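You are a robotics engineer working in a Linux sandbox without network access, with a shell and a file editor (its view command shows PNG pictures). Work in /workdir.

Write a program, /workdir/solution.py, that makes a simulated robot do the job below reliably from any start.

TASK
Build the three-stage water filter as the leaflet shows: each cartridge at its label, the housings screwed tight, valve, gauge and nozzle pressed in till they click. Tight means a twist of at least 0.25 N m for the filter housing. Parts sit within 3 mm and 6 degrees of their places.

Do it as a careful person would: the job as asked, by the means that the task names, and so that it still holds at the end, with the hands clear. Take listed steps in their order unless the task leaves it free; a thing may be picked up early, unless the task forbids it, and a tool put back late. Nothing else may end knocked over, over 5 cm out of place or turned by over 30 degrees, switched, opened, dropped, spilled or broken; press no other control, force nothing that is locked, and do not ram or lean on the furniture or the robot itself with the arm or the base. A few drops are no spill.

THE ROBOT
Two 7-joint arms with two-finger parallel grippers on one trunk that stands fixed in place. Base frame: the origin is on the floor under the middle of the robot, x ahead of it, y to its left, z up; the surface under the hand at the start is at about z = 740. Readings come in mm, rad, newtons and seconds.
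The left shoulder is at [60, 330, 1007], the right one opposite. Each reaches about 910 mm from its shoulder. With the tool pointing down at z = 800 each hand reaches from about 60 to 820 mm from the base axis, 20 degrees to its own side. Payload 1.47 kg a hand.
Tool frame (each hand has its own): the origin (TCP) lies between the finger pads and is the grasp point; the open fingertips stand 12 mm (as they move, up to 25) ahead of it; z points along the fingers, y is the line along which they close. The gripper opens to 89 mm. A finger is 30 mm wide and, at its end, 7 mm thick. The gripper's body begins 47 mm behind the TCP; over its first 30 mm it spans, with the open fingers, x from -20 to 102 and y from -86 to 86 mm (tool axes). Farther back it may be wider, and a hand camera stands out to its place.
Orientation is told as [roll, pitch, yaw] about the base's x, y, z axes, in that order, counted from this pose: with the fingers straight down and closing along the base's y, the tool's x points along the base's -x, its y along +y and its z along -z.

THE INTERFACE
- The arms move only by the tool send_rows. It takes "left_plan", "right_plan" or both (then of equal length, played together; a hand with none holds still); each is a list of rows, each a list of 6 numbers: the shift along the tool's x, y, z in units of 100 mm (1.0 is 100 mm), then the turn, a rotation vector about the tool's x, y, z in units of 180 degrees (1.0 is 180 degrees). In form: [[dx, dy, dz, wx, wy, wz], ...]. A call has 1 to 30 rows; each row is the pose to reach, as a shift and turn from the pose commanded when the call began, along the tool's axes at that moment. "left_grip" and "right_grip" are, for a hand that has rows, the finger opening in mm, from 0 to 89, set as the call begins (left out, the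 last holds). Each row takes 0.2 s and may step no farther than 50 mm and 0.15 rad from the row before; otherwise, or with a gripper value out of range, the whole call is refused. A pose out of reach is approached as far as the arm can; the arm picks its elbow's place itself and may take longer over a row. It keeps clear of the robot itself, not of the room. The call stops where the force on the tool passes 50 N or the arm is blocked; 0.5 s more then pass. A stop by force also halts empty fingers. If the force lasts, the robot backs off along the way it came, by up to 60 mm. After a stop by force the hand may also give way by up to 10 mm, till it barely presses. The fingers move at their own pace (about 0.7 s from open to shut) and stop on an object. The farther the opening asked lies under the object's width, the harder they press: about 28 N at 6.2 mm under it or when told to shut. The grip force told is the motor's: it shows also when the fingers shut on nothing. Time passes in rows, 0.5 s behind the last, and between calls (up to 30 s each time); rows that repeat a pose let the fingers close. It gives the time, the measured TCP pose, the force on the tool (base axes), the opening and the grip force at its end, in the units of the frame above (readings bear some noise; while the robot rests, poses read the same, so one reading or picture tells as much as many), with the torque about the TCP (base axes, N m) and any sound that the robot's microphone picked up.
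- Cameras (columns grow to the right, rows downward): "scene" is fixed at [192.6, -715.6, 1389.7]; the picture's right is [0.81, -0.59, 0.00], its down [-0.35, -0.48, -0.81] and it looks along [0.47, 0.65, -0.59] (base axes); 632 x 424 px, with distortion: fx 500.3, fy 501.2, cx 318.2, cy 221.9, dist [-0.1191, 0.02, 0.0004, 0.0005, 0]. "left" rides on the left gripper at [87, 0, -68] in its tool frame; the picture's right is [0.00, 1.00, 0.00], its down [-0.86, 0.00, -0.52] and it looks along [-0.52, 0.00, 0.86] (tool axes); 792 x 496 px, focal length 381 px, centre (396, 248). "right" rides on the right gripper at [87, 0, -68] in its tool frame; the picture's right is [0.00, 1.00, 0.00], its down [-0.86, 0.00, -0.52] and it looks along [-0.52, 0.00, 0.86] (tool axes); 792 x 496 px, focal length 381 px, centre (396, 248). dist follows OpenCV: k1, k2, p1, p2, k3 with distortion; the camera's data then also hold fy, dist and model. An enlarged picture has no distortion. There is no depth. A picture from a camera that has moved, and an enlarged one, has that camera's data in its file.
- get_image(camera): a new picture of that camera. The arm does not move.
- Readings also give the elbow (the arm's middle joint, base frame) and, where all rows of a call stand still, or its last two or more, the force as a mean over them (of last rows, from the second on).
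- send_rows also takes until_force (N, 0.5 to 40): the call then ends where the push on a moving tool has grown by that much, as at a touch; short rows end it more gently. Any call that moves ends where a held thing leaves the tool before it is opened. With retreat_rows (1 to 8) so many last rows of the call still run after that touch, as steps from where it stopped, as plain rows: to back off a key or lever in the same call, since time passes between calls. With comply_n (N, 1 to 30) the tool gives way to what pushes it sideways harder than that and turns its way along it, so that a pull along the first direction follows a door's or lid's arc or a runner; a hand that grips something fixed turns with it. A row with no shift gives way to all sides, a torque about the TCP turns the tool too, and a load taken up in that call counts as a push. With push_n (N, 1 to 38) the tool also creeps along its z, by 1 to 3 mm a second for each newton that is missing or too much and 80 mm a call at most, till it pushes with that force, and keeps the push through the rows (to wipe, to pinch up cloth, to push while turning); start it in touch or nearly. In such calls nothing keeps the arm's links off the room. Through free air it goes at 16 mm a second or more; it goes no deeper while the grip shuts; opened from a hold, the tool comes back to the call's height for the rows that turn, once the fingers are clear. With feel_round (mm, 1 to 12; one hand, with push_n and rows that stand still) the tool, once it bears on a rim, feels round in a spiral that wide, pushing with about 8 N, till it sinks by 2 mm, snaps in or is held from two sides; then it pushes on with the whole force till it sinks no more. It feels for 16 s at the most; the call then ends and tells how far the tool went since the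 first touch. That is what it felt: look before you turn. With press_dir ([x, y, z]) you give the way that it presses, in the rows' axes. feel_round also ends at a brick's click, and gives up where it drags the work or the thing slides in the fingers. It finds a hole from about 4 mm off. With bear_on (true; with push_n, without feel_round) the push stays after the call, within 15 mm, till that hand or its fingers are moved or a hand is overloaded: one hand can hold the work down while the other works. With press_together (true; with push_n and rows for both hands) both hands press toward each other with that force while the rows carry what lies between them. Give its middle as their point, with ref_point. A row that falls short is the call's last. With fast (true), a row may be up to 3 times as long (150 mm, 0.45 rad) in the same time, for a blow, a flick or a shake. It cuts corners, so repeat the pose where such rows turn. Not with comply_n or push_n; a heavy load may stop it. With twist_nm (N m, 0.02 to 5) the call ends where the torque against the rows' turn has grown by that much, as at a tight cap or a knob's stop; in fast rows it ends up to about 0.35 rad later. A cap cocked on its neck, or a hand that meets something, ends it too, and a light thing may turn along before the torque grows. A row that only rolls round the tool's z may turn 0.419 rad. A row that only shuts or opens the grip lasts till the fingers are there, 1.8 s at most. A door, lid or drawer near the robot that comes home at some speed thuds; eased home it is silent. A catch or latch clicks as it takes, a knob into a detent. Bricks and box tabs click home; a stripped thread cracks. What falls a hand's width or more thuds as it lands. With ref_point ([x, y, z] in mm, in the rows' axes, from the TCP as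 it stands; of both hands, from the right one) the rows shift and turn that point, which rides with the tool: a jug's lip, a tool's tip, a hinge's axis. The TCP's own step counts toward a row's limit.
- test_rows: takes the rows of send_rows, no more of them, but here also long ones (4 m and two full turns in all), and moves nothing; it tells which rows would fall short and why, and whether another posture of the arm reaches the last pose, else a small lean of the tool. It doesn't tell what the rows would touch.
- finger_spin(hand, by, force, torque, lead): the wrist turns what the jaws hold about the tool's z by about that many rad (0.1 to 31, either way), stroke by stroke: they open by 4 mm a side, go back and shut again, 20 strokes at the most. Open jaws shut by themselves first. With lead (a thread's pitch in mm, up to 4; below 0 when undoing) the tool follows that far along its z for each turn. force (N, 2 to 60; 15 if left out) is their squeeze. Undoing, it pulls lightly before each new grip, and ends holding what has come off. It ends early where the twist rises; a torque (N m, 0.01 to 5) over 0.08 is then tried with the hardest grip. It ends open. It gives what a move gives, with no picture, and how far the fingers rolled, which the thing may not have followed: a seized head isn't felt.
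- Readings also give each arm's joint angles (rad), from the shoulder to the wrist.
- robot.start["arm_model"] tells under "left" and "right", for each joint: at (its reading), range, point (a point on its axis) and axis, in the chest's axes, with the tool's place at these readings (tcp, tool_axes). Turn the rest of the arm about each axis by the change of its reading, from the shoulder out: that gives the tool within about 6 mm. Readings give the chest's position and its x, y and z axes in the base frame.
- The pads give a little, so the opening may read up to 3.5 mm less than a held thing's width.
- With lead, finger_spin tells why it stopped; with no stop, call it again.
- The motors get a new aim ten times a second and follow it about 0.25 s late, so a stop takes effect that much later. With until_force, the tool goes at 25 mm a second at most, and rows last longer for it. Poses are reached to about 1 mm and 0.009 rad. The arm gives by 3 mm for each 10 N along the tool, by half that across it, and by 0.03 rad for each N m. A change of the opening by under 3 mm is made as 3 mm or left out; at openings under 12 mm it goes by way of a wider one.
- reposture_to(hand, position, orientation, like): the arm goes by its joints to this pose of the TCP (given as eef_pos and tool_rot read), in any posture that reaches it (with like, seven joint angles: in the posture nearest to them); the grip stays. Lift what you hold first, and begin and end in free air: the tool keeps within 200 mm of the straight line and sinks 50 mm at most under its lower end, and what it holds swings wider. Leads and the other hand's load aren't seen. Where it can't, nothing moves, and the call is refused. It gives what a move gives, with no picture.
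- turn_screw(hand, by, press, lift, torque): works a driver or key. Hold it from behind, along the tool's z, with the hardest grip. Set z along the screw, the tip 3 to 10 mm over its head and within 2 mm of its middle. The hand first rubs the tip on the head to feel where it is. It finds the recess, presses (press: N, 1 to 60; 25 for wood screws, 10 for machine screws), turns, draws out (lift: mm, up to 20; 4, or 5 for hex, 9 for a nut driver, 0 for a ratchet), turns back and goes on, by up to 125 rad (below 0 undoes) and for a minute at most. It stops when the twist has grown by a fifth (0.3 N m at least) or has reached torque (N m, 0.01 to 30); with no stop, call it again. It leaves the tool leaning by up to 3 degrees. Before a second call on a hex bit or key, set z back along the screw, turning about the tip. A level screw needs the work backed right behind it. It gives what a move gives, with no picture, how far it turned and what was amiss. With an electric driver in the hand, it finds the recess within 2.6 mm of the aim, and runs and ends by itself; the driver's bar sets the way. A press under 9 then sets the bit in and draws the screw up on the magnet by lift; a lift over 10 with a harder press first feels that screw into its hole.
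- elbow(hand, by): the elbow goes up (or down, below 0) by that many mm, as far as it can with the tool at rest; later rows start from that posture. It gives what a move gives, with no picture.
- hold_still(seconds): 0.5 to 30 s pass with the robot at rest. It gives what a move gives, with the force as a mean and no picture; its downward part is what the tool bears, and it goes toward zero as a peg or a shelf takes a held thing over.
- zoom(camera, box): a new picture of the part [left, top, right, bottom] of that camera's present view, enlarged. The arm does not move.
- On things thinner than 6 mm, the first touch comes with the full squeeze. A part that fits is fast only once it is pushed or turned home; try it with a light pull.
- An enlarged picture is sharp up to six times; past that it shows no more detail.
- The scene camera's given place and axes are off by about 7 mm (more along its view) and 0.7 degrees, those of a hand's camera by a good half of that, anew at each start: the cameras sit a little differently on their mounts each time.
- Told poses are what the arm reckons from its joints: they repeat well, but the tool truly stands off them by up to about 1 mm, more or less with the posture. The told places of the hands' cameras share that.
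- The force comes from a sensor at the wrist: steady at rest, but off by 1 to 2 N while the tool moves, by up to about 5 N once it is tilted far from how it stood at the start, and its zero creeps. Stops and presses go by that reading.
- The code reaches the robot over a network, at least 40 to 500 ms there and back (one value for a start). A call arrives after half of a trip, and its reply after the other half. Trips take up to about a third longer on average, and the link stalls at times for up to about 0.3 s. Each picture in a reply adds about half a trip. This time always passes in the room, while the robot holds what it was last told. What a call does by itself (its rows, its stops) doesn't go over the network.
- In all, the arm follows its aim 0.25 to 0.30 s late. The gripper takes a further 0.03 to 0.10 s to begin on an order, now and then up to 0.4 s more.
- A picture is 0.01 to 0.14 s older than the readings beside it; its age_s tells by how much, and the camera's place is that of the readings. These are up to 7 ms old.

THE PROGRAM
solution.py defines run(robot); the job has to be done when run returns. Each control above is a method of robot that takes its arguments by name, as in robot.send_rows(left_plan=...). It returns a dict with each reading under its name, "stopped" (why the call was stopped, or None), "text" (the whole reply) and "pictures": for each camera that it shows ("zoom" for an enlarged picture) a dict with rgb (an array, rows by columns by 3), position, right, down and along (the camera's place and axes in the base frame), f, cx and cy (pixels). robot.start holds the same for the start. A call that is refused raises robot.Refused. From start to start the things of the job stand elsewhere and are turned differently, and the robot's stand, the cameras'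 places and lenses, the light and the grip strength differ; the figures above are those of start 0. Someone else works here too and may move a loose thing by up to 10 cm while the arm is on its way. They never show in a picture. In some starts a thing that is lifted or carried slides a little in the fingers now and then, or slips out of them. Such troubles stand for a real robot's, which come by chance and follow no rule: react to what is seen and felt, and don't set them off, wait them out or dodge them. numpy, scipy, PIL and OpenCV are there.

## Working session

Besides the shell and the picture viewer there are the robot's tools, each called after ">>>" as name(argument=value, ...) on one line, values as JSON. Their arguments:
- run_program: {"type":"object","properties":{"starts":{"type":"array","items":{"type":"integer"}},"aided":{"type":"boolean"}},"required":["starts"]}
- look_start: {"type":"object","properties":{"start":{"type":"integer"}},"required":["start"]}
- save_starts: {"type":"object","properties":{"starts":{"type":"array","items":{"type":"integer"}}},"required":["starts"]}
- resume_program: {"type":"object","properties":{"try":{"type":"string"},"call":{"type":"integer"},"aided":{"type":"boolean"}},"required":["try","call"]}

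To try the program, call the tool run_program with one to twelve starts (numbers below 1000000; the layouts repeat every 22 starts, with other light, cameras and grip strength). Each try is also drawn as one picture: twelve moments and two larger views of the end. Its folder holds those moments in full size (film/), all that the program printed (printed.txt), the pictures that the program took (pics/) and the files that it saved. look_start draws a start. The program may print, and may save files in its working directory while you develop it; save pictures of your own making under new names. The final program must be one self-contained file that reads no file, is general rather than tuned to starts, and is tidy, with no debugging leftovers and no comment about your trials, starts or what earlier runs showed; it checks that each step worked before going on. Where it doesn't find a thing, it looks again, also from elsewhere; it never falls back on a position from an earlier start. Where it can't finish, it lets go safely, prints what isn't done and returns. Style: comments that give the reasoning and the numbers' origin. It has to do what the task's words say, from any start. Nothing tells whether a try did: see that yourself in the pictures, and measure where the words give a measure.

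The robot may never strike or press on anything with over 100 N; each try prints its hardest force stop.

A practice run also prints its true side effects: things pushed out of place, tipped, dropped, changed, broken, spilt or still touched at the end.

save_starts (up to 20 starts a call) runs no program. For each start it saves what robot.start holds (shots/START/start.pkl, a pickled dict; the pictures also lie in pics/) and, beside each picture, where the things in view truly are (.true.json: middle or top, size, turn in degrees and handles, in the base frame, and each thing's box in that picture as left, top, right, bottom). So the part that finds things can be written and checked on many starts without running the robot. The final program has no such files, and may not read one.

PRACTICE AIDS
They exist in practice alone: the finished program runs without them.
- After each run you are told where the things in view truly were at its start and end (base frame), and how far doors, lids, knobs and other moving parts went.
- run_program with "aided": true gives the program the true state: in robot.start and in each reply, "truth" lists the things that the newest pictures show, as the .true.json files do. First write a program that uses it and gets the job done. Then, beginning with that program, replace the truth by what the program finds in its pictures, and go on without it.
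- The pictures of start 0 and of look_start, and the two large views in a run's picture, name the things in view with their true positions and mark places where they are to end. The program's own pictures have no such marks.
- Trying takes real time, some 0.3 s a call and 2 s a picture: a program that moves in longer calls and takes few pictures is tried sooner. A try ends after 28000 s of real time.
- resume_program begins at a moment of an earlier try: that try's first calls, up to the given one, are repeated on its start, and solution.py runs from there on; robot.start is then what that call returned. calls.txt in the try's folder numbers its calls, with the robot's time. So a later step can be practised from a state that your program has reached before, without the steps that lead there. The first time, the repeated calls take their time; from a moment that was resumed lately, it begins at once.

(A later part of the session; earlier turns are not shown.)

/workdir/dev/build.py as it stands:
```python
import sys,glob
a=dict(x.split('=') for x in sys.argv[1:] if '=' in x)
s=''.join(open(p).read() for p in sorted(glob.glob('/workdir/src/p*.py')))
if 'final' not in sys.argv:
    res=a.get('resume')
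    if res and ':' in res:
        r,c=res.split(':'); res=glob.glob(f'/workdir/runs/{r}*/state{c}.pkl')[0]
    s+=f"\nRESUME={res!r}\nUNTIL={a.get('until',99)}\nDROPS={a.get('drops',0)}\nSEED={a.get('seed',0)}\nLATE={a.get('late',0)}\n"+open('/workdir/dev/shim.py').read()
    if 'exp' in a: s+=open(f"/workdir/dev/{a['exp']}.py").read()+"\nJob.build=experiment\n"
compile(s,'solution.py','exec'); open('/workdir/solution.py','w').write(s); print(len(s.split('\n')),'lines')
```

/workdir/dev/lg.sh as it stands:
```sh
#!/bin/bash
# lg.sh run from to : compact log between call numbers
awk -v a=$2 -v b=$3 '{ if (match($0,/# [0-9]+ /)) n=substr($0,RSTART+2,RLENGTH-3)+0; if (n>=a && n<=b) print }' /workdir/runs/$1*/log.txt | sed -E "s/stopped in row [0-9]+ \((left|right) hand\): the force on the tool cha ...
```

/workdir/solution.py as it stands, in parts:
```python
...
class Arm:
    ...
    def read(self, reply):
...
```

```bash
cd /workdir; dev/lg.sh 072_start5002 150 181 "xxx" | cut -c1-200 | head -70; echo ......; dev/lg.sh 072_start5002 238 250 "xxx" | cut -c1-250 | head -40
```

```text
 # 150 345s R send 1 {g: 20.0} [694.8 -75.8 847.6] F [-0.3 0.2 -0.5] w 20.4 
 # 151 346s R send 3 [693.9 -75.6 906.9] F [-0.3 0.1 -0.8] w 20.4 
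 # 152 348s R repo [765.3 -77.9 908.1] F [-0.4 0. -0.2] w 20.4 
 # 153 349s R send 2 [765.2 -78.9 863.3] F [-0.4 -0.2 0. ] w 20.4 
 # 154 picture 32 right come_to
 < come_to right lean 24/24 cost 3.8 w 6 s 0 o 20 back 0/0 
 > cock seal ring
 # 155 351s R send 1 {g: 66.0} [765.6 -78. 863.4] F [-0.5 0.1 -0.5] w 66.0 
 # 156 353s R send 3 [773.9 -88.7 854.7] F [-0.4 0.3 -0.5] w 66.0 
 # 157 359s R send 27 {u: 5} [774.8 -88.9 787.3] F [ 0. 0.1 -0.2] w 66.0 
 # 158 360s R send 3 [778.7 -96.2 787.6] F [-0.5 0.4 -0.6] w 66.0 
 # 159 364s R send 11 [776.2 -91.3 802.2] F [-0.5 0.2 -0.3] w 66.0 
 # 160 365s R send 5 [774.3 -88.4 853.5] F [-0.2 0.1 -0.6] w 66.0 
 # 161 picture 33 right cock
 < cock off [ 2.7 -3.8 -1. ] 
 > come_to seal ring
 # 162 367s R send 1 {g: 20.0} [774.3 -88.6 854.3] F [-0.2 0.2 -0.3] w 20.4 
 # 163 370s R send 4 [773. -81.9 863.1] F [-0.2 0.4 -0.5] w 20.4 
 # 164 picture 34 right come_to
 gone? seal holder False moved 1.7 
 < come_to right lean 16/16 cost 2.8 w 6 s 0 o 20 back 0/0 
 > cock seal ring
 # 165 373s R send 1 {g: 66.0} [772.9 -81. 862.7] F [-0.6 0.2 -0.6] w 66.4 
 # 166 375s R send 3 [777.6 -90.5 853.6] F [-0.4 0.1 -0.7] w 66.4 
 # 167 381s R send 27 {u: 5} [777.2 -90.1 786.2] F [-0.5 0. -0.7] w 66.4 
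 # 168 382s R send 3 [780.5 -98.7 787.2] F [-0.6 0.2 -0.5] w 66.4 
 # 169 385s R send 11 [779.5 -94.1 801.3] F [-0.4 0.1 -0.6] w 66.4 
 # 170 387s R send 5 [777. -90.3 853.6] F [-0.3 0. -0.8] w 66.4 
 # 171 picture 35 right cock
 < cock off [ 2.6 -4. -1. ] 
 > come_to seal ring
 # 172 389s R send 1 {g: 20.0} [777.1 -90.4 853.6] F [-0.2 0.2 -0.6] w 19.6 
 # 173 391s R send 3 [774.5 -81.2 863.1] F [-0.8 0.8 -1. ] w 19.6 
 # 174 picture 36 right come_to
 < come_to right lean 16/16 cost 2.8 w 6 s 0 o 20 back 0/0 
 # 175 392s R send 1 [775.2 -82.9 862.6] F [-0.4 0.4 -0.5] w 19.6 
 # 176 399s R send 28 {u: 5} [775.1 -82.8 792.6] F [-0.3 0.3 -0.1] w 19.6 
 # 177 402s R send 12 {u: 2} [775.1 -83.1 789.3] F [-0.2 0.5 0. ] w 19.6 TOUCH
 # 178 403s R send 7 {u: 2} [775.4 -82.5 789.4] F [-0.3 0.1 -0.1] w 19.6 TOUCH
 # 179 404s R send 1 [775.5 -82.6 789.5] F [-0.2 0.2 -0.3] w 19.6 
 # 180 405s R send 1 {g: 0.0} [775.5 -82.6 789.6] F [-0.4 0.2 -0.3] w 0.0 
Trying again, as the fingers did not close on the seal ring.
> recover
 # 181 407s R send 1 {g: 14.0} [775.5 -82.6 789.5] F [-0.4 0. -0.6] w 14.0 
......
 # 238 538s R repo [ 249.7 -480.1 1129.8] F [-0.5 -0.1 -0.3] w 20.0 
 # 239 539s R send 1 [ 249.8 -480. 1130.5] F [-0.4 0.1 -0.8] w 20.0 
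 # 240 540s L send 1 {g: 39.78} [ 250.6 480.1 1129.9] F [0. 0.2 0.1] w 39.2 
 # 241 542s L repo [ 390.9 382.8 1127.5] F [-0.9 0.1 0.1] w 39.2 
 # 242 544s L repo [ 444.7 128.6 1125.5] F [ 0.1 0.2 -0.1] w 39.2 
 # 243 546s L repo [ 252.2 -166.3 1117.8] F [-0.1 -0.1 0.2] w 39.2 
 # 244 reposture_to REFUSED it found no way there; nothing moved
 # 245 548s L send 3 [ 263.3 -200.9 1082. ] F [-0.1 0.1 0.5] w 39.2 
 # 246 550s L send 3 [ 273.8 -231.6 1041.7] F [-0.2 0.1 0. ] w 39.2 
 # 247 551s L send 3 [ 279.6 -245.3 1017.8] F [ 0.3 0.1 -0.2] w 39.2 ['left hand out of reach, approached as far as the arm can: row 2 (row 2: the arm would meet the other arm; short by 8.0 mm and 0.0 rad)']
Trying again, as the left arm falls short of its goal.
> recover
 # 248 552s L send 1 {g: 53.2} [ 279.4 -245.2 1018. ] F [0.2 0.1 0. ] w 53.2 
 # 249 555s L repo [ 501.7 97.9 1083.9] F [-0.1 0.3 0. ] w 53.2 
 # 250 558s L repo [ 423.3 392. 1116.4] F [-0.3 0. 0.1] w 53.2 
```

```bash
cd /workdir; dev/lg.sh 072_start5004 48 84 "xxx" | cut -c1-200 | head -70; grep -h "< set_fingers_on" runs/072*/log.txt | awk '{printf "%s ", $3}'; echo; grep -c "> cock" runs/072*/log.txt runs/069*/log.txt runs/064*/log.txt; grep -h "< mouth" runs/072*/log.txt | tr -d '[]' | awk '{x+=$3*$3; y+=$4*$4; n++} END {print sqrt(x/n), sqrt(y/n), n}'
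```

```text
# 48 80s L repo [636.7 69.9 933. ] F [ 0.1 -0.1 0.1] w 88.7 
# 49 picture 15 left pictures_from
calibrated [640.3 -30.1] left [2.3 3.4 5. ] [-0. -0.6 -0.5 -0.8 1.2 -0. ] share 0.80 right [ 1. -2.2 0.9] [-0.6 -0.1 -0.6 -0.9 0.7 1.4] share 0.73
> take_stock
 # 50 113s L repo [ 509.6 385.4 1098.2] F [-0.1 -0.3 0. ] w 88.7 
 # 51 115s L repo [ 249.4 479.9 1129.5] F [ 0.4 -0.2 0.1] w 88.7 
 # 52 118s R repo [ 565.6 -474.1 944.6] F [ 0.4 -0.1 0. ] w 88.7 
 # 53 119s R send 1 [ 565.3 -474.2 944.4] F [ 0.3 -0.2 -0.1] w 88.7 
 # 54 picture 16 right pictures_from
 # 55 122s R repo [ 522.6 -448.6 938.4] F [ 0.4 0.2 -0.1] w 88.7 
 # 56 125s R repo [ 476.3 -470.4 933.1] F [ 0.9 0.1 -0.4] w 88.7 
 # 57 126s R send 1 [ 476.8 -470.4 933. ] F [ 0.4 0.2 -0.5] w 88.7 
 # 58 picture 17 right pictures_from
 # 59 129s R repo [ 583.1 -408.7 944.1] F [ 0.3 -0.1 -0.2] w 88.7 
 # 60 130s R send 1 [ 582.8 -407.9 944.3] F [ 0.2 -0.3 -0.5] w 88.7 
 # 61 picture 18 right pictures_from
< take_stock missing []
== 0 seal ring call 61 t 130 cpu 46
> take seal ring
 > come_to seal ring
 # 62 137s R send 1 {g: 20.0} [ 582.8 -408. 944.7] F [0.1 0. 0. ] w 19.6 
 # 63 139s R repo [ 670.4 -313. 904.2] F [-0.1 0.1 0. ] w 19.6 
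 # 64 140s R send 2 [ 670.3 -312.2 858.6] F [ 0.3 -0.2 0. ] w 19.6 
 # 65 picture 19 right come_to
 gone? core tube False moved 1.6 
 < come_to right lean 0/0 cost 0.8 w 6 s 0 o 20 back 0/0 
 > cock seal ring
 # 66 143s R send 1 {g: 66.0} [ 670.2 -312.2 858.6] F [ 0.2 -0.2 0. ] w 65.5 
 # 67 144s R send 3 [ 657.3 -312.9 848.9] F [ 0.1 -0.2 -0.2] w 65.5 
 # 68 151s R send 27 {u: 5} [ 656.9 -313.6 782.2] F [0.2 0. 0.1] w 65.5 
 # 69 152s R send 4 [ 648.3 -312.8 783.1] F [ 0. -0.3 0. ] w 65.5 
 # 70 155s R send 11 [ 653.4 -313.2 797.3] F [-0.1 -0.2 -0.2] w 65.5 
 # 71 157s R send 5 [ 656.7 -313.2 849.7] F [ 0.2 -0.2 0. ] w 65.5 
 # 72 picture 20 right cock
 gone? seal holder False moved 4.5 
 < cock off [-1.6 -0.3 -0.9] 
 > come_to seal ring
 # 73 160s R send 1 {g: 20.0} [ 656.8 -313.2 849.5] F [ 0.2 -0.1 0. ] w 20.0 
 # 74 161s R send 2 [ 656.4 -313.1 894.3] F [ 0.6 -0.1 -0.2] w 20.0 
 # 75 164s R repo [ 641.4 -337.2 904.3] F [ 0.2 -0.3 0. ] w 20.0 
 # 76 165s R send 2 [ 641.6 -337.2 859.5] F [0.3 0.1 0.3] w 20.0 
 # 77 picture 21 right come_to
 gone? seal ring False moved 4.6 
 gone? seal ring False moved 4.6 
 < come_to right lean 0/0 cost 0.8 w 6 s 0 o 20 back 0/0 
 # 78 167s R send 1 [ 640.3 -337.1 858.2] F [ 0.4 -0.1 -0.1] w 20.0 
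 # 79 174s R send 28 {u: 5} [ 639.7 -336.7 788.6] F [ 0.1 -0.1 0. ] w 20.0 
 # 80 176s R send 12 {u: 2} [ 639.7 -336.9 785.7] F [ 0.2 -0.1 0.6] w 19.6 TOUCH
 # 81 178s R send 7 {u: 2} [ 639.9 -336.9 785.7] F [0. 0. 0.6] w 19.6 TOUCH
 # 82 179s R send 1 [ 639.9 -336.9 785.7] F [ 0. -0.1 0.5] w 20.0 
 # 83 180s R send 1 {g: 0.0} [ 639.3 -336.8 785.9] F [0.2 0. 0. ] w 0.0 
Trying again, as the fingers did not close on the seal ring.
> recover
 # 84 181s R send 1 {g: 14.0} [ 639.4 -336.8 785.9] F [ 0.1 0.1 -0.2] w 14.0 
34.0 33.9 33.8 33.3 29.9 34.0 33.9 34.1 33.0 34.3 34.1 34.1 33.4 33.7 34.1 33.8 33.6 34.2 33.8 33.6 33.7 
runs/072_start4013/log.txt:3
runs/072_start4996/log.txt:3
runs/072_start4997/log.txt:4
runs/072_start5001/log.txt:3
runs/072_start5002/log.txt:6
runs/072_start5004/log.txt:4
runs/069_start4005/log.txt:3
runs/069_start4008/log.txt:3
runs/069_start4009/log.txt:3
runs/069_start4013/log.txt:8
runs/069_start4017/log.txt:3
runs/069_start4018/log.txt:3
runs/064_start3003/log.txt:3
runs/064_start3005/log.txt:3
runs/064_start3008/log.txt:3
runs/064_start3010/log.txt:4
runs/064_start3011/log.txt:3
runs/064_start3012/log.txt:3
0.489999 0.547903 101
```

```bash
cd /workdir && python3 dev/build.py final && wc -l solution.py && grep -n -i -E "trial|start [0-9]|shim|run [0-9]|debug|earlier run|layout" solution.py | head -40; python3 -c "import ast;ast.parse(open('solution.py').read())"
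```

```text
2595 lines
2594 solution.py
593:TRIALS = np.random.default_rng(0).normal(size=(2500, 6)) * (np.arange(2500) > 0)[:, None]
782:    # First all points vote on many trial poses: that is not misled by highlights and stripes.
795:            trials = share * TRIALS[:700 if rough else None] * (doubt > 0)
797:            places = np.clip(np.rint(slopes[few] @ trials.T).astype(int) + reach, 0, 2 * reach)
799:                          colour_shares(thing, views, others, centre, trials * doubt) + 0.05)
800:            total = total + trials[(tally * (1 - 0.008 * ((total + trials) ** 2).sum(1))).argmax()]
```

```bash
cd /workdir && sed -n 1,420p solution.py
```

```text
"""Builds the three-stage water filter in the order of its leaflet: seal rings, core tubes, cartridges,
housings, and then valve, gauge and nozzle.

The hands' cameras find all things by matching models of their shapes with the pictures. Each part is
gripped so that it can be stood upright, is measured in the fingers, and is lowered by feel. Housings
are turned till they are tight, fittings are pressed till they click. Each step is checked by sight or
touch; after a slip, or when a thing has been moved, the robot looks again and does the step anew.
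"""

import collections
import contextlib
import functools
import heapq
import itertools
import math
import re
import warnings

import cv2
import numpy as np
from scipy.ndimage import grey_dilation
from scipy.spatial.transform import Rotation

# ---------------------------------------------------------------------------
# Poses. A pose is a 4 x 4 matrix; lengths are in mm, angles in rad.
# ---------------------------------------------------------------------------

UP = np.array([0.0, 0.0, 1.0])
rad = math.radians


def pose(rotation=None, position=(0, 0, 0)):
    result = np.eye(4)
    if rotation is not None:
        result[:3, :3] = rotation
    result[:3, 3] = position
    return result


def shift(x=0.0, y=0.0, z=0.0):
    return pose(None, (x, y, z))


def turn(x=0.0, y=0.0, z=0.0):
    """The pose that turns by the rotation vector (x, y, z)."""
    return pose(Rotation.from_rotvec((x, y, z)).as_matrix())


def inverse(p):
    return pose(p[:3, :3].T, -p[:3, :3].T @ p[:3, 3])


def apply(p, points):
    return np.asarray(points) @ p[:3, :3].T + p[:3, 3]


def unit(v):
    return v / np.maximum(np.linalg.norm(v, axis=-1, keepdims=True), 1e-9)


def rotation_vector(p):
    return Rotation.from_matrix(p[:3, :3]).as_rotvec()


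def wrap(angle):
    return (angle + math.pi) % (2 * math.pi) - math.pi


def yaw_of(p):
    return math.atan2(p[1, 0], p[0, 0])


def tilt_of(p):
    """How far the z axis of a pose leans from the vertical."""
    return math.acos(np.clip(p[2, 2], -1, 1))


def along(origin, z_axis):
    """Some pose whose z axis is the given one."""
    z = unit(np.asarray(z_axis, float))
    x = unit(np.cross((0, 1, 0) if abs(z[1]) < 0.9 else (1, 0, 0), z))
    return pose(np.column_stack([x, np.cross(z, x), z]), origin)


# ---------------------------------------------------------------------------
# Solids. Each can tell its edges as seen from a point, which lines of sight it
# blocks, and how far points are from it. The same models thus serve for finding
# things in pictures and for keeping the arms off them.
# ---------------------------------------------------------------------------

NO_EDGE = np.zeros((0, 3)), np.zeros((0, 3))
SKIN = 0.2  # solids shrink by this for sight tests, or they would hide their own edges


def slab(start, direction, low, high):
    """The stretch of start + t * direction that lies between low and high."""
    direction = np.where(np.abs(direction) < 1e-9, 1e-9, direction)
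    a, b = (low - start) / direction, (high - start) / direction
    return np.minimum(a, b), np.maximum(a, b)


def spread(low, high, step):
    """The middles of equal cells, about `step` wide, between low and high."""
    count = max(1, round((high - low) / step))
    return low + (np.arange(count) + 0.5) * (high - low) / count


def line_points(a, b, step):
    count = max(1, int(np.linalg.norm(b - a) / step))
    share = (np.arange(count)[:, None] + 0.5) / count
    return a + share * (b - a), np.tile(unit(b - a), (count, 1))


class Rod:
    """A cylinder or cone from a to b, maybe with a bore, or with lines round it at some distances
    from a. Smooth joints show no rims."""

    def __init__(self, a, b, radius, end_radius=None, bore=0.0, colour=None, clear=False, rims=True, lines=()):
        a, b = (np.array((0, 0, e) if np.isscalar(e) else e, float) for e in (a, b))
        self.frame = along(a, b - a)
        self.back = inverse(self.frame)
        self.length = np.linalg.norm(b - a)
        self.radii = (radius, radius if end_radius is None else end_radius)
        self.bore, self.colour, self.clear = bore, colour, clear
        self.rims = [(z, r) for z, outer in zip((0, self.length), self.radii) for r in (outer, bore) if r and rims]
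        self.lines = [(z, radius) for z in lines]
        self.hull = apply(self.frame, [(r * math.cos(a), r * math.sin(a), z) for z, r in zip((0, self.length), self.radii)
                                       for a in spread(0, 2 * math.pi, 0.3)])

    def edges(self, eye, step):
        eye = apply(self.back, eye)
        pieces = [NO_EDGE]
        distinct = math.hypot(*eye[:2]) / np.linalg.norm(eye) > step / 4  # seen from afar and aslant, lines run together
        for z, r in self.rims + self.lines * int(distinct):
            angles = np.linspace(0, 2 * math.pi, max(8, int(2 * math.pi * r / step)), False)
            c, s = np.cos(angles), np.sin(angles)
            pieces.append((np.column_stack([r * c, r * s, z + 0 * c]), np.column_stack([-s, c, 0 * c])))
        # The two flanks lie where the lines of sight just touch the mantle.
        r0, r1 = self.radii
        touch = (r0 + (r1 - r0) * eye[2] / self.length) / max(math.hypot(*eye[:2]), 1e-6)
        if abs(touch) < 1:
            for side in (-1, 1):
                angle = math.atan2(eye[1], eye[0]) + side * math.acos(touch)
                out = np.array([math.cos(angle), math.sin(angle), 0])
                pieces.append(line_points(r0 * out, r1 * out + self.length * UP, step))
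        points, tangents = (np.vstack(p) for p in zip(*pieces))
        return apply(self.frame, points), tangents @ self.frame[:3, :3].T

    def skin(self, step):
        """Points spread over the mantle and both ends."""
        outer = max(self.radii)
        rings = [(np.interp(z, (0, self.length), self.radii), z) for z in spread(0, self.length, step)]
        rings += [(r, z) for r in spread(self.bore, outer, step) for z in (0, self.length)]
        return apply(self.frame, [(r * math.cos(a), r * math.sin(a), z) for r, z in rings
                                  for a in spread(0, 2 * math.pi, step / r)])

    def hides(self, points, eye):
        start = apply(self.back, points)
        ray = apply(self.back, eye) - start
        a = np.maximum((ray[:, :2] ** 2).sum(1), 1e-9)
        nearest = -(start[:, :2] * ray[:, :2]).sum(1) / a
        miss = (start[:, :2] ** 2).sum(1) - a * nearest ** 2

        def within(radius):
            half = np.sqrt(np.maximum(radius ** 2 - miss, 0) / a)
            return nearest - half, nearest + half

        enter, leave = slab(start[:, 2], ray[:, 2], SKIN, self.length - SKIN)
        first, last = within(min(self.radii) - SKIN)
        enter, leave = np.maximum(np.maximum(enter, first), 0), np.minimum(np.minimum(leave, last), 1)
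        hidden = enter < leave
        if self.bore:
            first, last = within(self.bore + SKIN)
            hidden &= (enter < first) | (leave > last)
        return hidden

    def distance(self, points):
        local = apply(self.back, points)
        radial = np.hypot(local[..., 0], local[..., 1]) - max(self.radii)
        axial = np.abs(local[..., 2] - self.length / 2) - self.length / 2
        return (np.hypot(np.maximum(radial, 0), np.maximum(axial, 0))
                + np.minimum(np.maximum(radial, axial), 0))


class Block:
    """A box between two corners, given in the axes of `frame`."""

    def __init__(self, low, high, colour=None, frame=np.eye(4)):
        low, high = np.array(low, float), np.array(high, float)
        self.frame = frame @ shift(*(low + high) / 2)
        self.back = inverse(self.frame)
        self.half = np.abs(high - low) / 2
        self.colour, self.clear = colour, False
        self.hull = self.edges(None, 4)[0]

    def edges(self, eye, step):
        pieces = []
        for axis, sign_a, sign_b in itertools.product(range(3), (-1, 1), (-1, 1)):
            if self.half[axis] > 1:
                pieces.append(line_points(*(np.roll((end, sign_a, sign_b), axis) * self.half
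                                            for end in (-1, 1)), step))
        points, tangents = (np.vstack(p) for p in zip(*pieces))
        return apply(self.frame, points), tangents @ self.frame[:3, :3].T

    def skin(self, step):
        points = []
        for axis in range(3):
            lines = [(-h, h) if i == axis else spread(-h, h, step) for i, h in enumerate(self.half)]
            points += itertools.product(*lines)
        return apply(self.frame, points)

    def hides(self, points, eye):
        start = apply(self.back, points)
        enter, leave = slab(start, apply(self.back, eye) - start, SKIN - self.half, self.half - SKIN)
        return (np.maximum(enter.max(1), 0) < np.minimum(leave.min(1), 1)) & (self.half.min() > SKIN)

    def distance(self, points):
        excess = np.abs(apply(self.back, points)) - self.half
        return np.linalg.norm(np.maximum(excess, 0), axis=-1) + np.minimum(excess.max(-1), 0)


def hidden_by(solids, points, eye):
    hidden = np.zeros(len(points), bool)
    for solid in solids:
        if not solid.clear:
            hidden |= solid.hides(points, eye)
    return hidden


def visible_edges(solids, eye, step):
    """Points on the edges that are seen from `eye`, and their directions."""
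    points, tangents = (np.vstack(p) for p in zip(*(s.edges(eye, step) for s in solids)))
    seen = ~hidden_by(solids, points, eye)
    return points[seen], tangents[seen]


# ---------------------------------------------------------------------------
# The things of the job, with sizes measured in calibrated pictures. A part's z
# axis points up once it is fitted, and its origin is then its lowest point.
# ---------------------------------------------------------------------------

TABLE = 740.0


class Kind:
    """The shape of a thing, and the ways in which it can rest on a level top.

    `telling` are the colours by which it is looked for. A rest is a pose on the plane
    z = 0 and the turn about the vertical after which it looks the same (0: any turn).
    `holds` are the heights on its axis at which it may be gripped, the best first.
    `spots` name the points at which a colour shows that is not that of a whole solid.
    """

    def __init__(self, name, solids, telling, rests, holds=(), **spots):
        self.name, self.solids, self.telling, self.rests, self.holds = name, solids, telling, rests, holds
        self.spots = spots
        self.reversible = any(period == math.pi for _, period in rests)  # both ends are alike
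        self.one_sided = any(period and rest[2, 2] > 0.9 for rest, period in rests)  # its turn about its axis shows
        self.fine = np.vstack([s.skin(2 if holds else 4) for s in solids])  # to judge grips by
        self.on_table = [(rest, period) for rest, period in rests if apply(rest, self.fine)[:, 2].min() < 1]
        self.top = self.fine[:, 2].max()
        self.middle = (self.fine.min(0) + self.fine.max(0)) / 2
        self.radius = np.linalg.norm(self.fine - self.middle, axis=1).max() + 2
        skins = [s.skin(np.clip(self.radius / 12, 2.5, 10)) for s in solids]
        self.skin = np.vstack(skins)
        self.colours = np.concatenate([[s.colour or ""] * len(p) for s, p in zip(solids, skins)])

    def propped(self):
        """Rough poses in which a fallen part may lean on other things, or lie on top of them."""
        if self.radius > 60:
            return []
        flat = self.top < 10
        tilts = (20, 45, 70) if flat else (30, 55, 72) if self.reversible else (55, 72, 108, 125)
        leaning = [turn(y=rad(tilt)) @ turn(z=roll) for tilt in tilts for roll in ((1.6, -1.6) if self.one_sided else (0,))]
        level = [rest for rest, _ in self.rests[:2]]
        poses = [(where, 0) for where in leaning] + [(where, height) for where in level for height in (4, 22, 30, 44)]
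        poses += [(where, 30) for where in leaning if flat or abs(where[2, 2]) < 0.4]
        return [shift(*-apply(where, self.middle)[:2], height - apply(where, self.fine)[:, 2].min()) @ where for where, height in poses]

    def marks(self, where):
        """For each telling colour, some of the points at which it shows."""
        return {colour: apply(where, points) for colour, points in self.own_marks(*np.round(4 * where[2, :3])).items()}

    @functools.lru_cache(None)
    def own_marks(self, *up):
        """Faces that look upward count if there are any, as the others lie in shade. "Busy" stands
        for sharp contrasts, which show all over a small thing."""
        above, below = (np.min([s.distance(self.skin + lift * unit(np.array(up))) for s in self.solids if not s.clear], 0)
                        for lift in (1.5, -1.5))
        for counted in ((above > 0.7) & (below < -0.7), True):
            marks = {colour: self.skin if colour == "busy" else self.skin[counted & (self.colours == colour)]
                     for colour in self.telling}
            marks = {colour: np.random.default_rng(0).permutation(points)[:40]
                     for colour, points in {**marks, **self.spots}.items() if len(points) > 5}
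            if marks:
                break
        return marks


class Thing:
    """One thing of some kind, where it is believed to be."""

    def __init__(self, kind, where):
        self.kind, self.pose = kind, where
        self.fitted = False
        self.doubted = False  # it seemed gone once

    @property
    def middle(self):
        return apply(self.pose, self.kind.middle)

    @property
    def skin(self):
        return apply(self.pose, self.kind.skin)

    def hides(self, points, eye):
        rays = unit(points - eye)
        if not (np.linalg.norm(np.cross(rays, self.middle - eye), axis=1) < self.kind.radius).any():
            return np.zeros(len(points), bool)
        back = inverse(self.pose)
        return hidden_by(self.kind.solids, apply(back, points), apply(back, eye))

    def distance(self, points):
        local = apply(inverse(self.pose), points)
        return np.min([s.distance(local) for s in self.kind.solids], axis=0)


def standing(period=0.0, height=0.0):
    return shift(z=height), period


def lying(radius, centre, roll=0.0, period=2 * math.pi):
    """On its side; at roll 0 the thing's x axis points down."""
    return shift(z=radius) @ turn(y=math.pi / 2) @ turn(z=roll) @ shift(z=-centre), period


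def peg(x, y, low, high, radius, **options):
    return Rod((x, y, low), (x, y, high), radius, **options)


# The manifold's x axis runs from IN to OUT, and its labels lie toward -y.
DECK, BOSS_TOP, PORT_TOP = 30.0, 44.0, 46.0
BOSSES = (-88.0, 0.0, 88.0)
VALVE_PORT, GAUGE_PORT, NOZZLE_PORT = (-168.0, -28.0), (-168.0, 32.0), (168.0, 0.0)
LABELS = [Block((x - 33, -54, DECK), (x + 33, -36, DECK)) for x in BOSSES]
TITLE = Block((-77, -59, 7), (77, -59, 21))  # white print on its side, which could pass for a small part
MANIFOLD = Kind(
    "manifold",
    [Block((-198, -59, 0), (198, 59, DECK), "blue"), *LABELS,
     *(peg(x, 0, DECK, BOSS_TOP, 21.7, bore=6.8, colour="blue") for x in BOSSES),
     *(peg(x, y, DECK, PORT_TOP, 11, bore=bore, colour="white")
       for (x, y), bore in ((VALVE_PORT, 5.2), (GAUGE_PORT, 4.2), (NOZZLE_PORT, 6.2))),
     *(Block((end * 198, -14, 0), (end * 222, 14, 3)) for end in (-1, 1))],
    ("blue", "white"), [standing(2 * math.pi)])

# The leaflet leans back by 30 degrees over its foot plate. It is told by its six blue drawings.
BOARD = shift(y=-93, z=4) @ turn(x=rad(60))
DRAWINGS = [(-131, 42), (0, 59), (134, 64), (-127, 199), (0, 170), (140, 170)]
LEAFLET = Kind(
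    "leaflet", [Block((-210, 0, -3), (210, 300, 0), frame=BOARD), Block((-210, -93, 0), (210, 96, 4))],
    (), [standing(2 * math.pi)],
    blue=apply(BOARD, [(x + dx, y, 0) for x, y in DRAWINGS for dx in (-35, 0, 35)]))

# The holder and the two blocks lie along their z axes, so that they are gripped like rods.
POSTS, POST_TOP, PEG_TOP, PEG_RADIUS = (-90.0, 0.0, 90.0), 18.0, 21.0, 21.0
HOLDER = Kind(
    "seal holder",
    [Block((-125, -30, 0), (125, 30, 6), "wood"),
     *(peg(x, 0, 6, POST_TOP, 25.5, colour="wood") for x in POSTS),
     *(peg(x, 0, POST_TOP, PEG_TOP, PEG_RADIUS, colour="wood") for x in POSTS)],
    ("wood",), [standing(math.pi)])
TUBE_HOLES = (-50, 0, 50)


def drilled_block(name, height, length, holes, holds):
    """The rims of the holes, each a place and a radius, tell a block's ends from those of its shadow."""
    solids = [Block((-height / 2, -24, -length / 2), (height / 2, 24, length / 2), "wood"),
              *(Rod((-height / 2, 0, z), (1 - height / 2, 0, z), radius, colour="wood") for z, radius in holes)]
    return Kind(name, solids, ("wood",), [lying(height / 2, 0, period=math.pi)], holds)


TUBE_BLOCK = drilled_block("tube block", 30, 148, [(z, 7.4) for z in TUBE_HOLES], (0, -25, 25, -55, 55))
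FITTING_BLOCK = drilled_block("fitting block", 22, 178, ((-65, 5.9), (0, 4.4), (65, 5.9)), (0, -30, 30, -55, 55, -75, 75))
STANDS = [HOLDER, FITTING_BLOCK, TUBE_BLOCK]

RING_BORE, RING_RADIUS, RING_HEIGHT = 23.1, 28.0, 4.0
RING = Kind("seal ring", [Rod(0, RING_HEIGHT, RING_RADIUS, bore=RING_BORE, colour="red")],
            ("red",), [standing(height=POST_TOP), standing()])
# The tube's grey goes from black to brighter than the table with the light, so it is told by its nine slots.
SLOTS = range(20, 69, 6)
TUBE = Kind("core tube", [Rod(0, 88, 6.4, bore=5, lines=[z + side for z in SLOTS for side in (-0.8, 0.8)])],
            (), [lying(6.4, 44, period=math.pi), standing()], holds=(78, 64, 44), slotted=[(0, 0, z) for z in range(21, 68, 2)])
CARTRIDGES = {
    colour: Kind(name, [Rod(low, high, radius, bore=7.3, colour=colour, rims=radius == 19)
                        for low, high, radius in ((0, 5, 19), (5, 67, 18.3), (67, 72, 19))],
                 (colour, "busy") if colour == "dark" else (colour,), [standing(), lying(19, 36, period=math.pi)], holds=(58, 46, 34))
    for colour, name in (("white", "sediment cartridge"), ("dark", "carbon cartridge"),
                         ("orange", "resin cartridge"))}
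HOUSING = Kind(
    "filter housing",
    [Rod(0, 14, 27, bore=22.7, colour="blue"), Rod(14, 87, 25.9, clear=True, rims=False),
     Rod(87, 94, 25.9, 21, clear=True, rims=False)],
    ("blue",), [lying(27, 47), standing(), (shift(z=94) @ turn(x=math.pi), 0.0)], holds=(62, 48, 74, 34))

# The fittings' stems go 14 mm into a port or into the block, whose holes end 8 mm over the table.
STEM, IN_BLOCK = 14.0, 8.0


def barrel(low, high, radius, colour=None):
    """A turned piece of a fitting, with a chamfer of a fifth of its radius at each end."""
    cut = radius / 5
    return [Rod(low, low + cut, radius - cut, radius, colour=colour), Rod(high - cut, high, radius, radius - cut, colour=colour),
            Rod(low + cut, high - cut, radius, colour=colour, rims=False)]


VALVE = Kind(
    "inlet valve",
    [*barrel(0, 17, 5, "white"), *barrel(STEM, 54, 9.5, "white"), *barrel(52, 64, 6),
     Rod((9, 0, 34), (12.6, 0, 34), 5), Block((12.6, -3.3, 21.3), (16.7, 3.3, 46.7), "red")],
```

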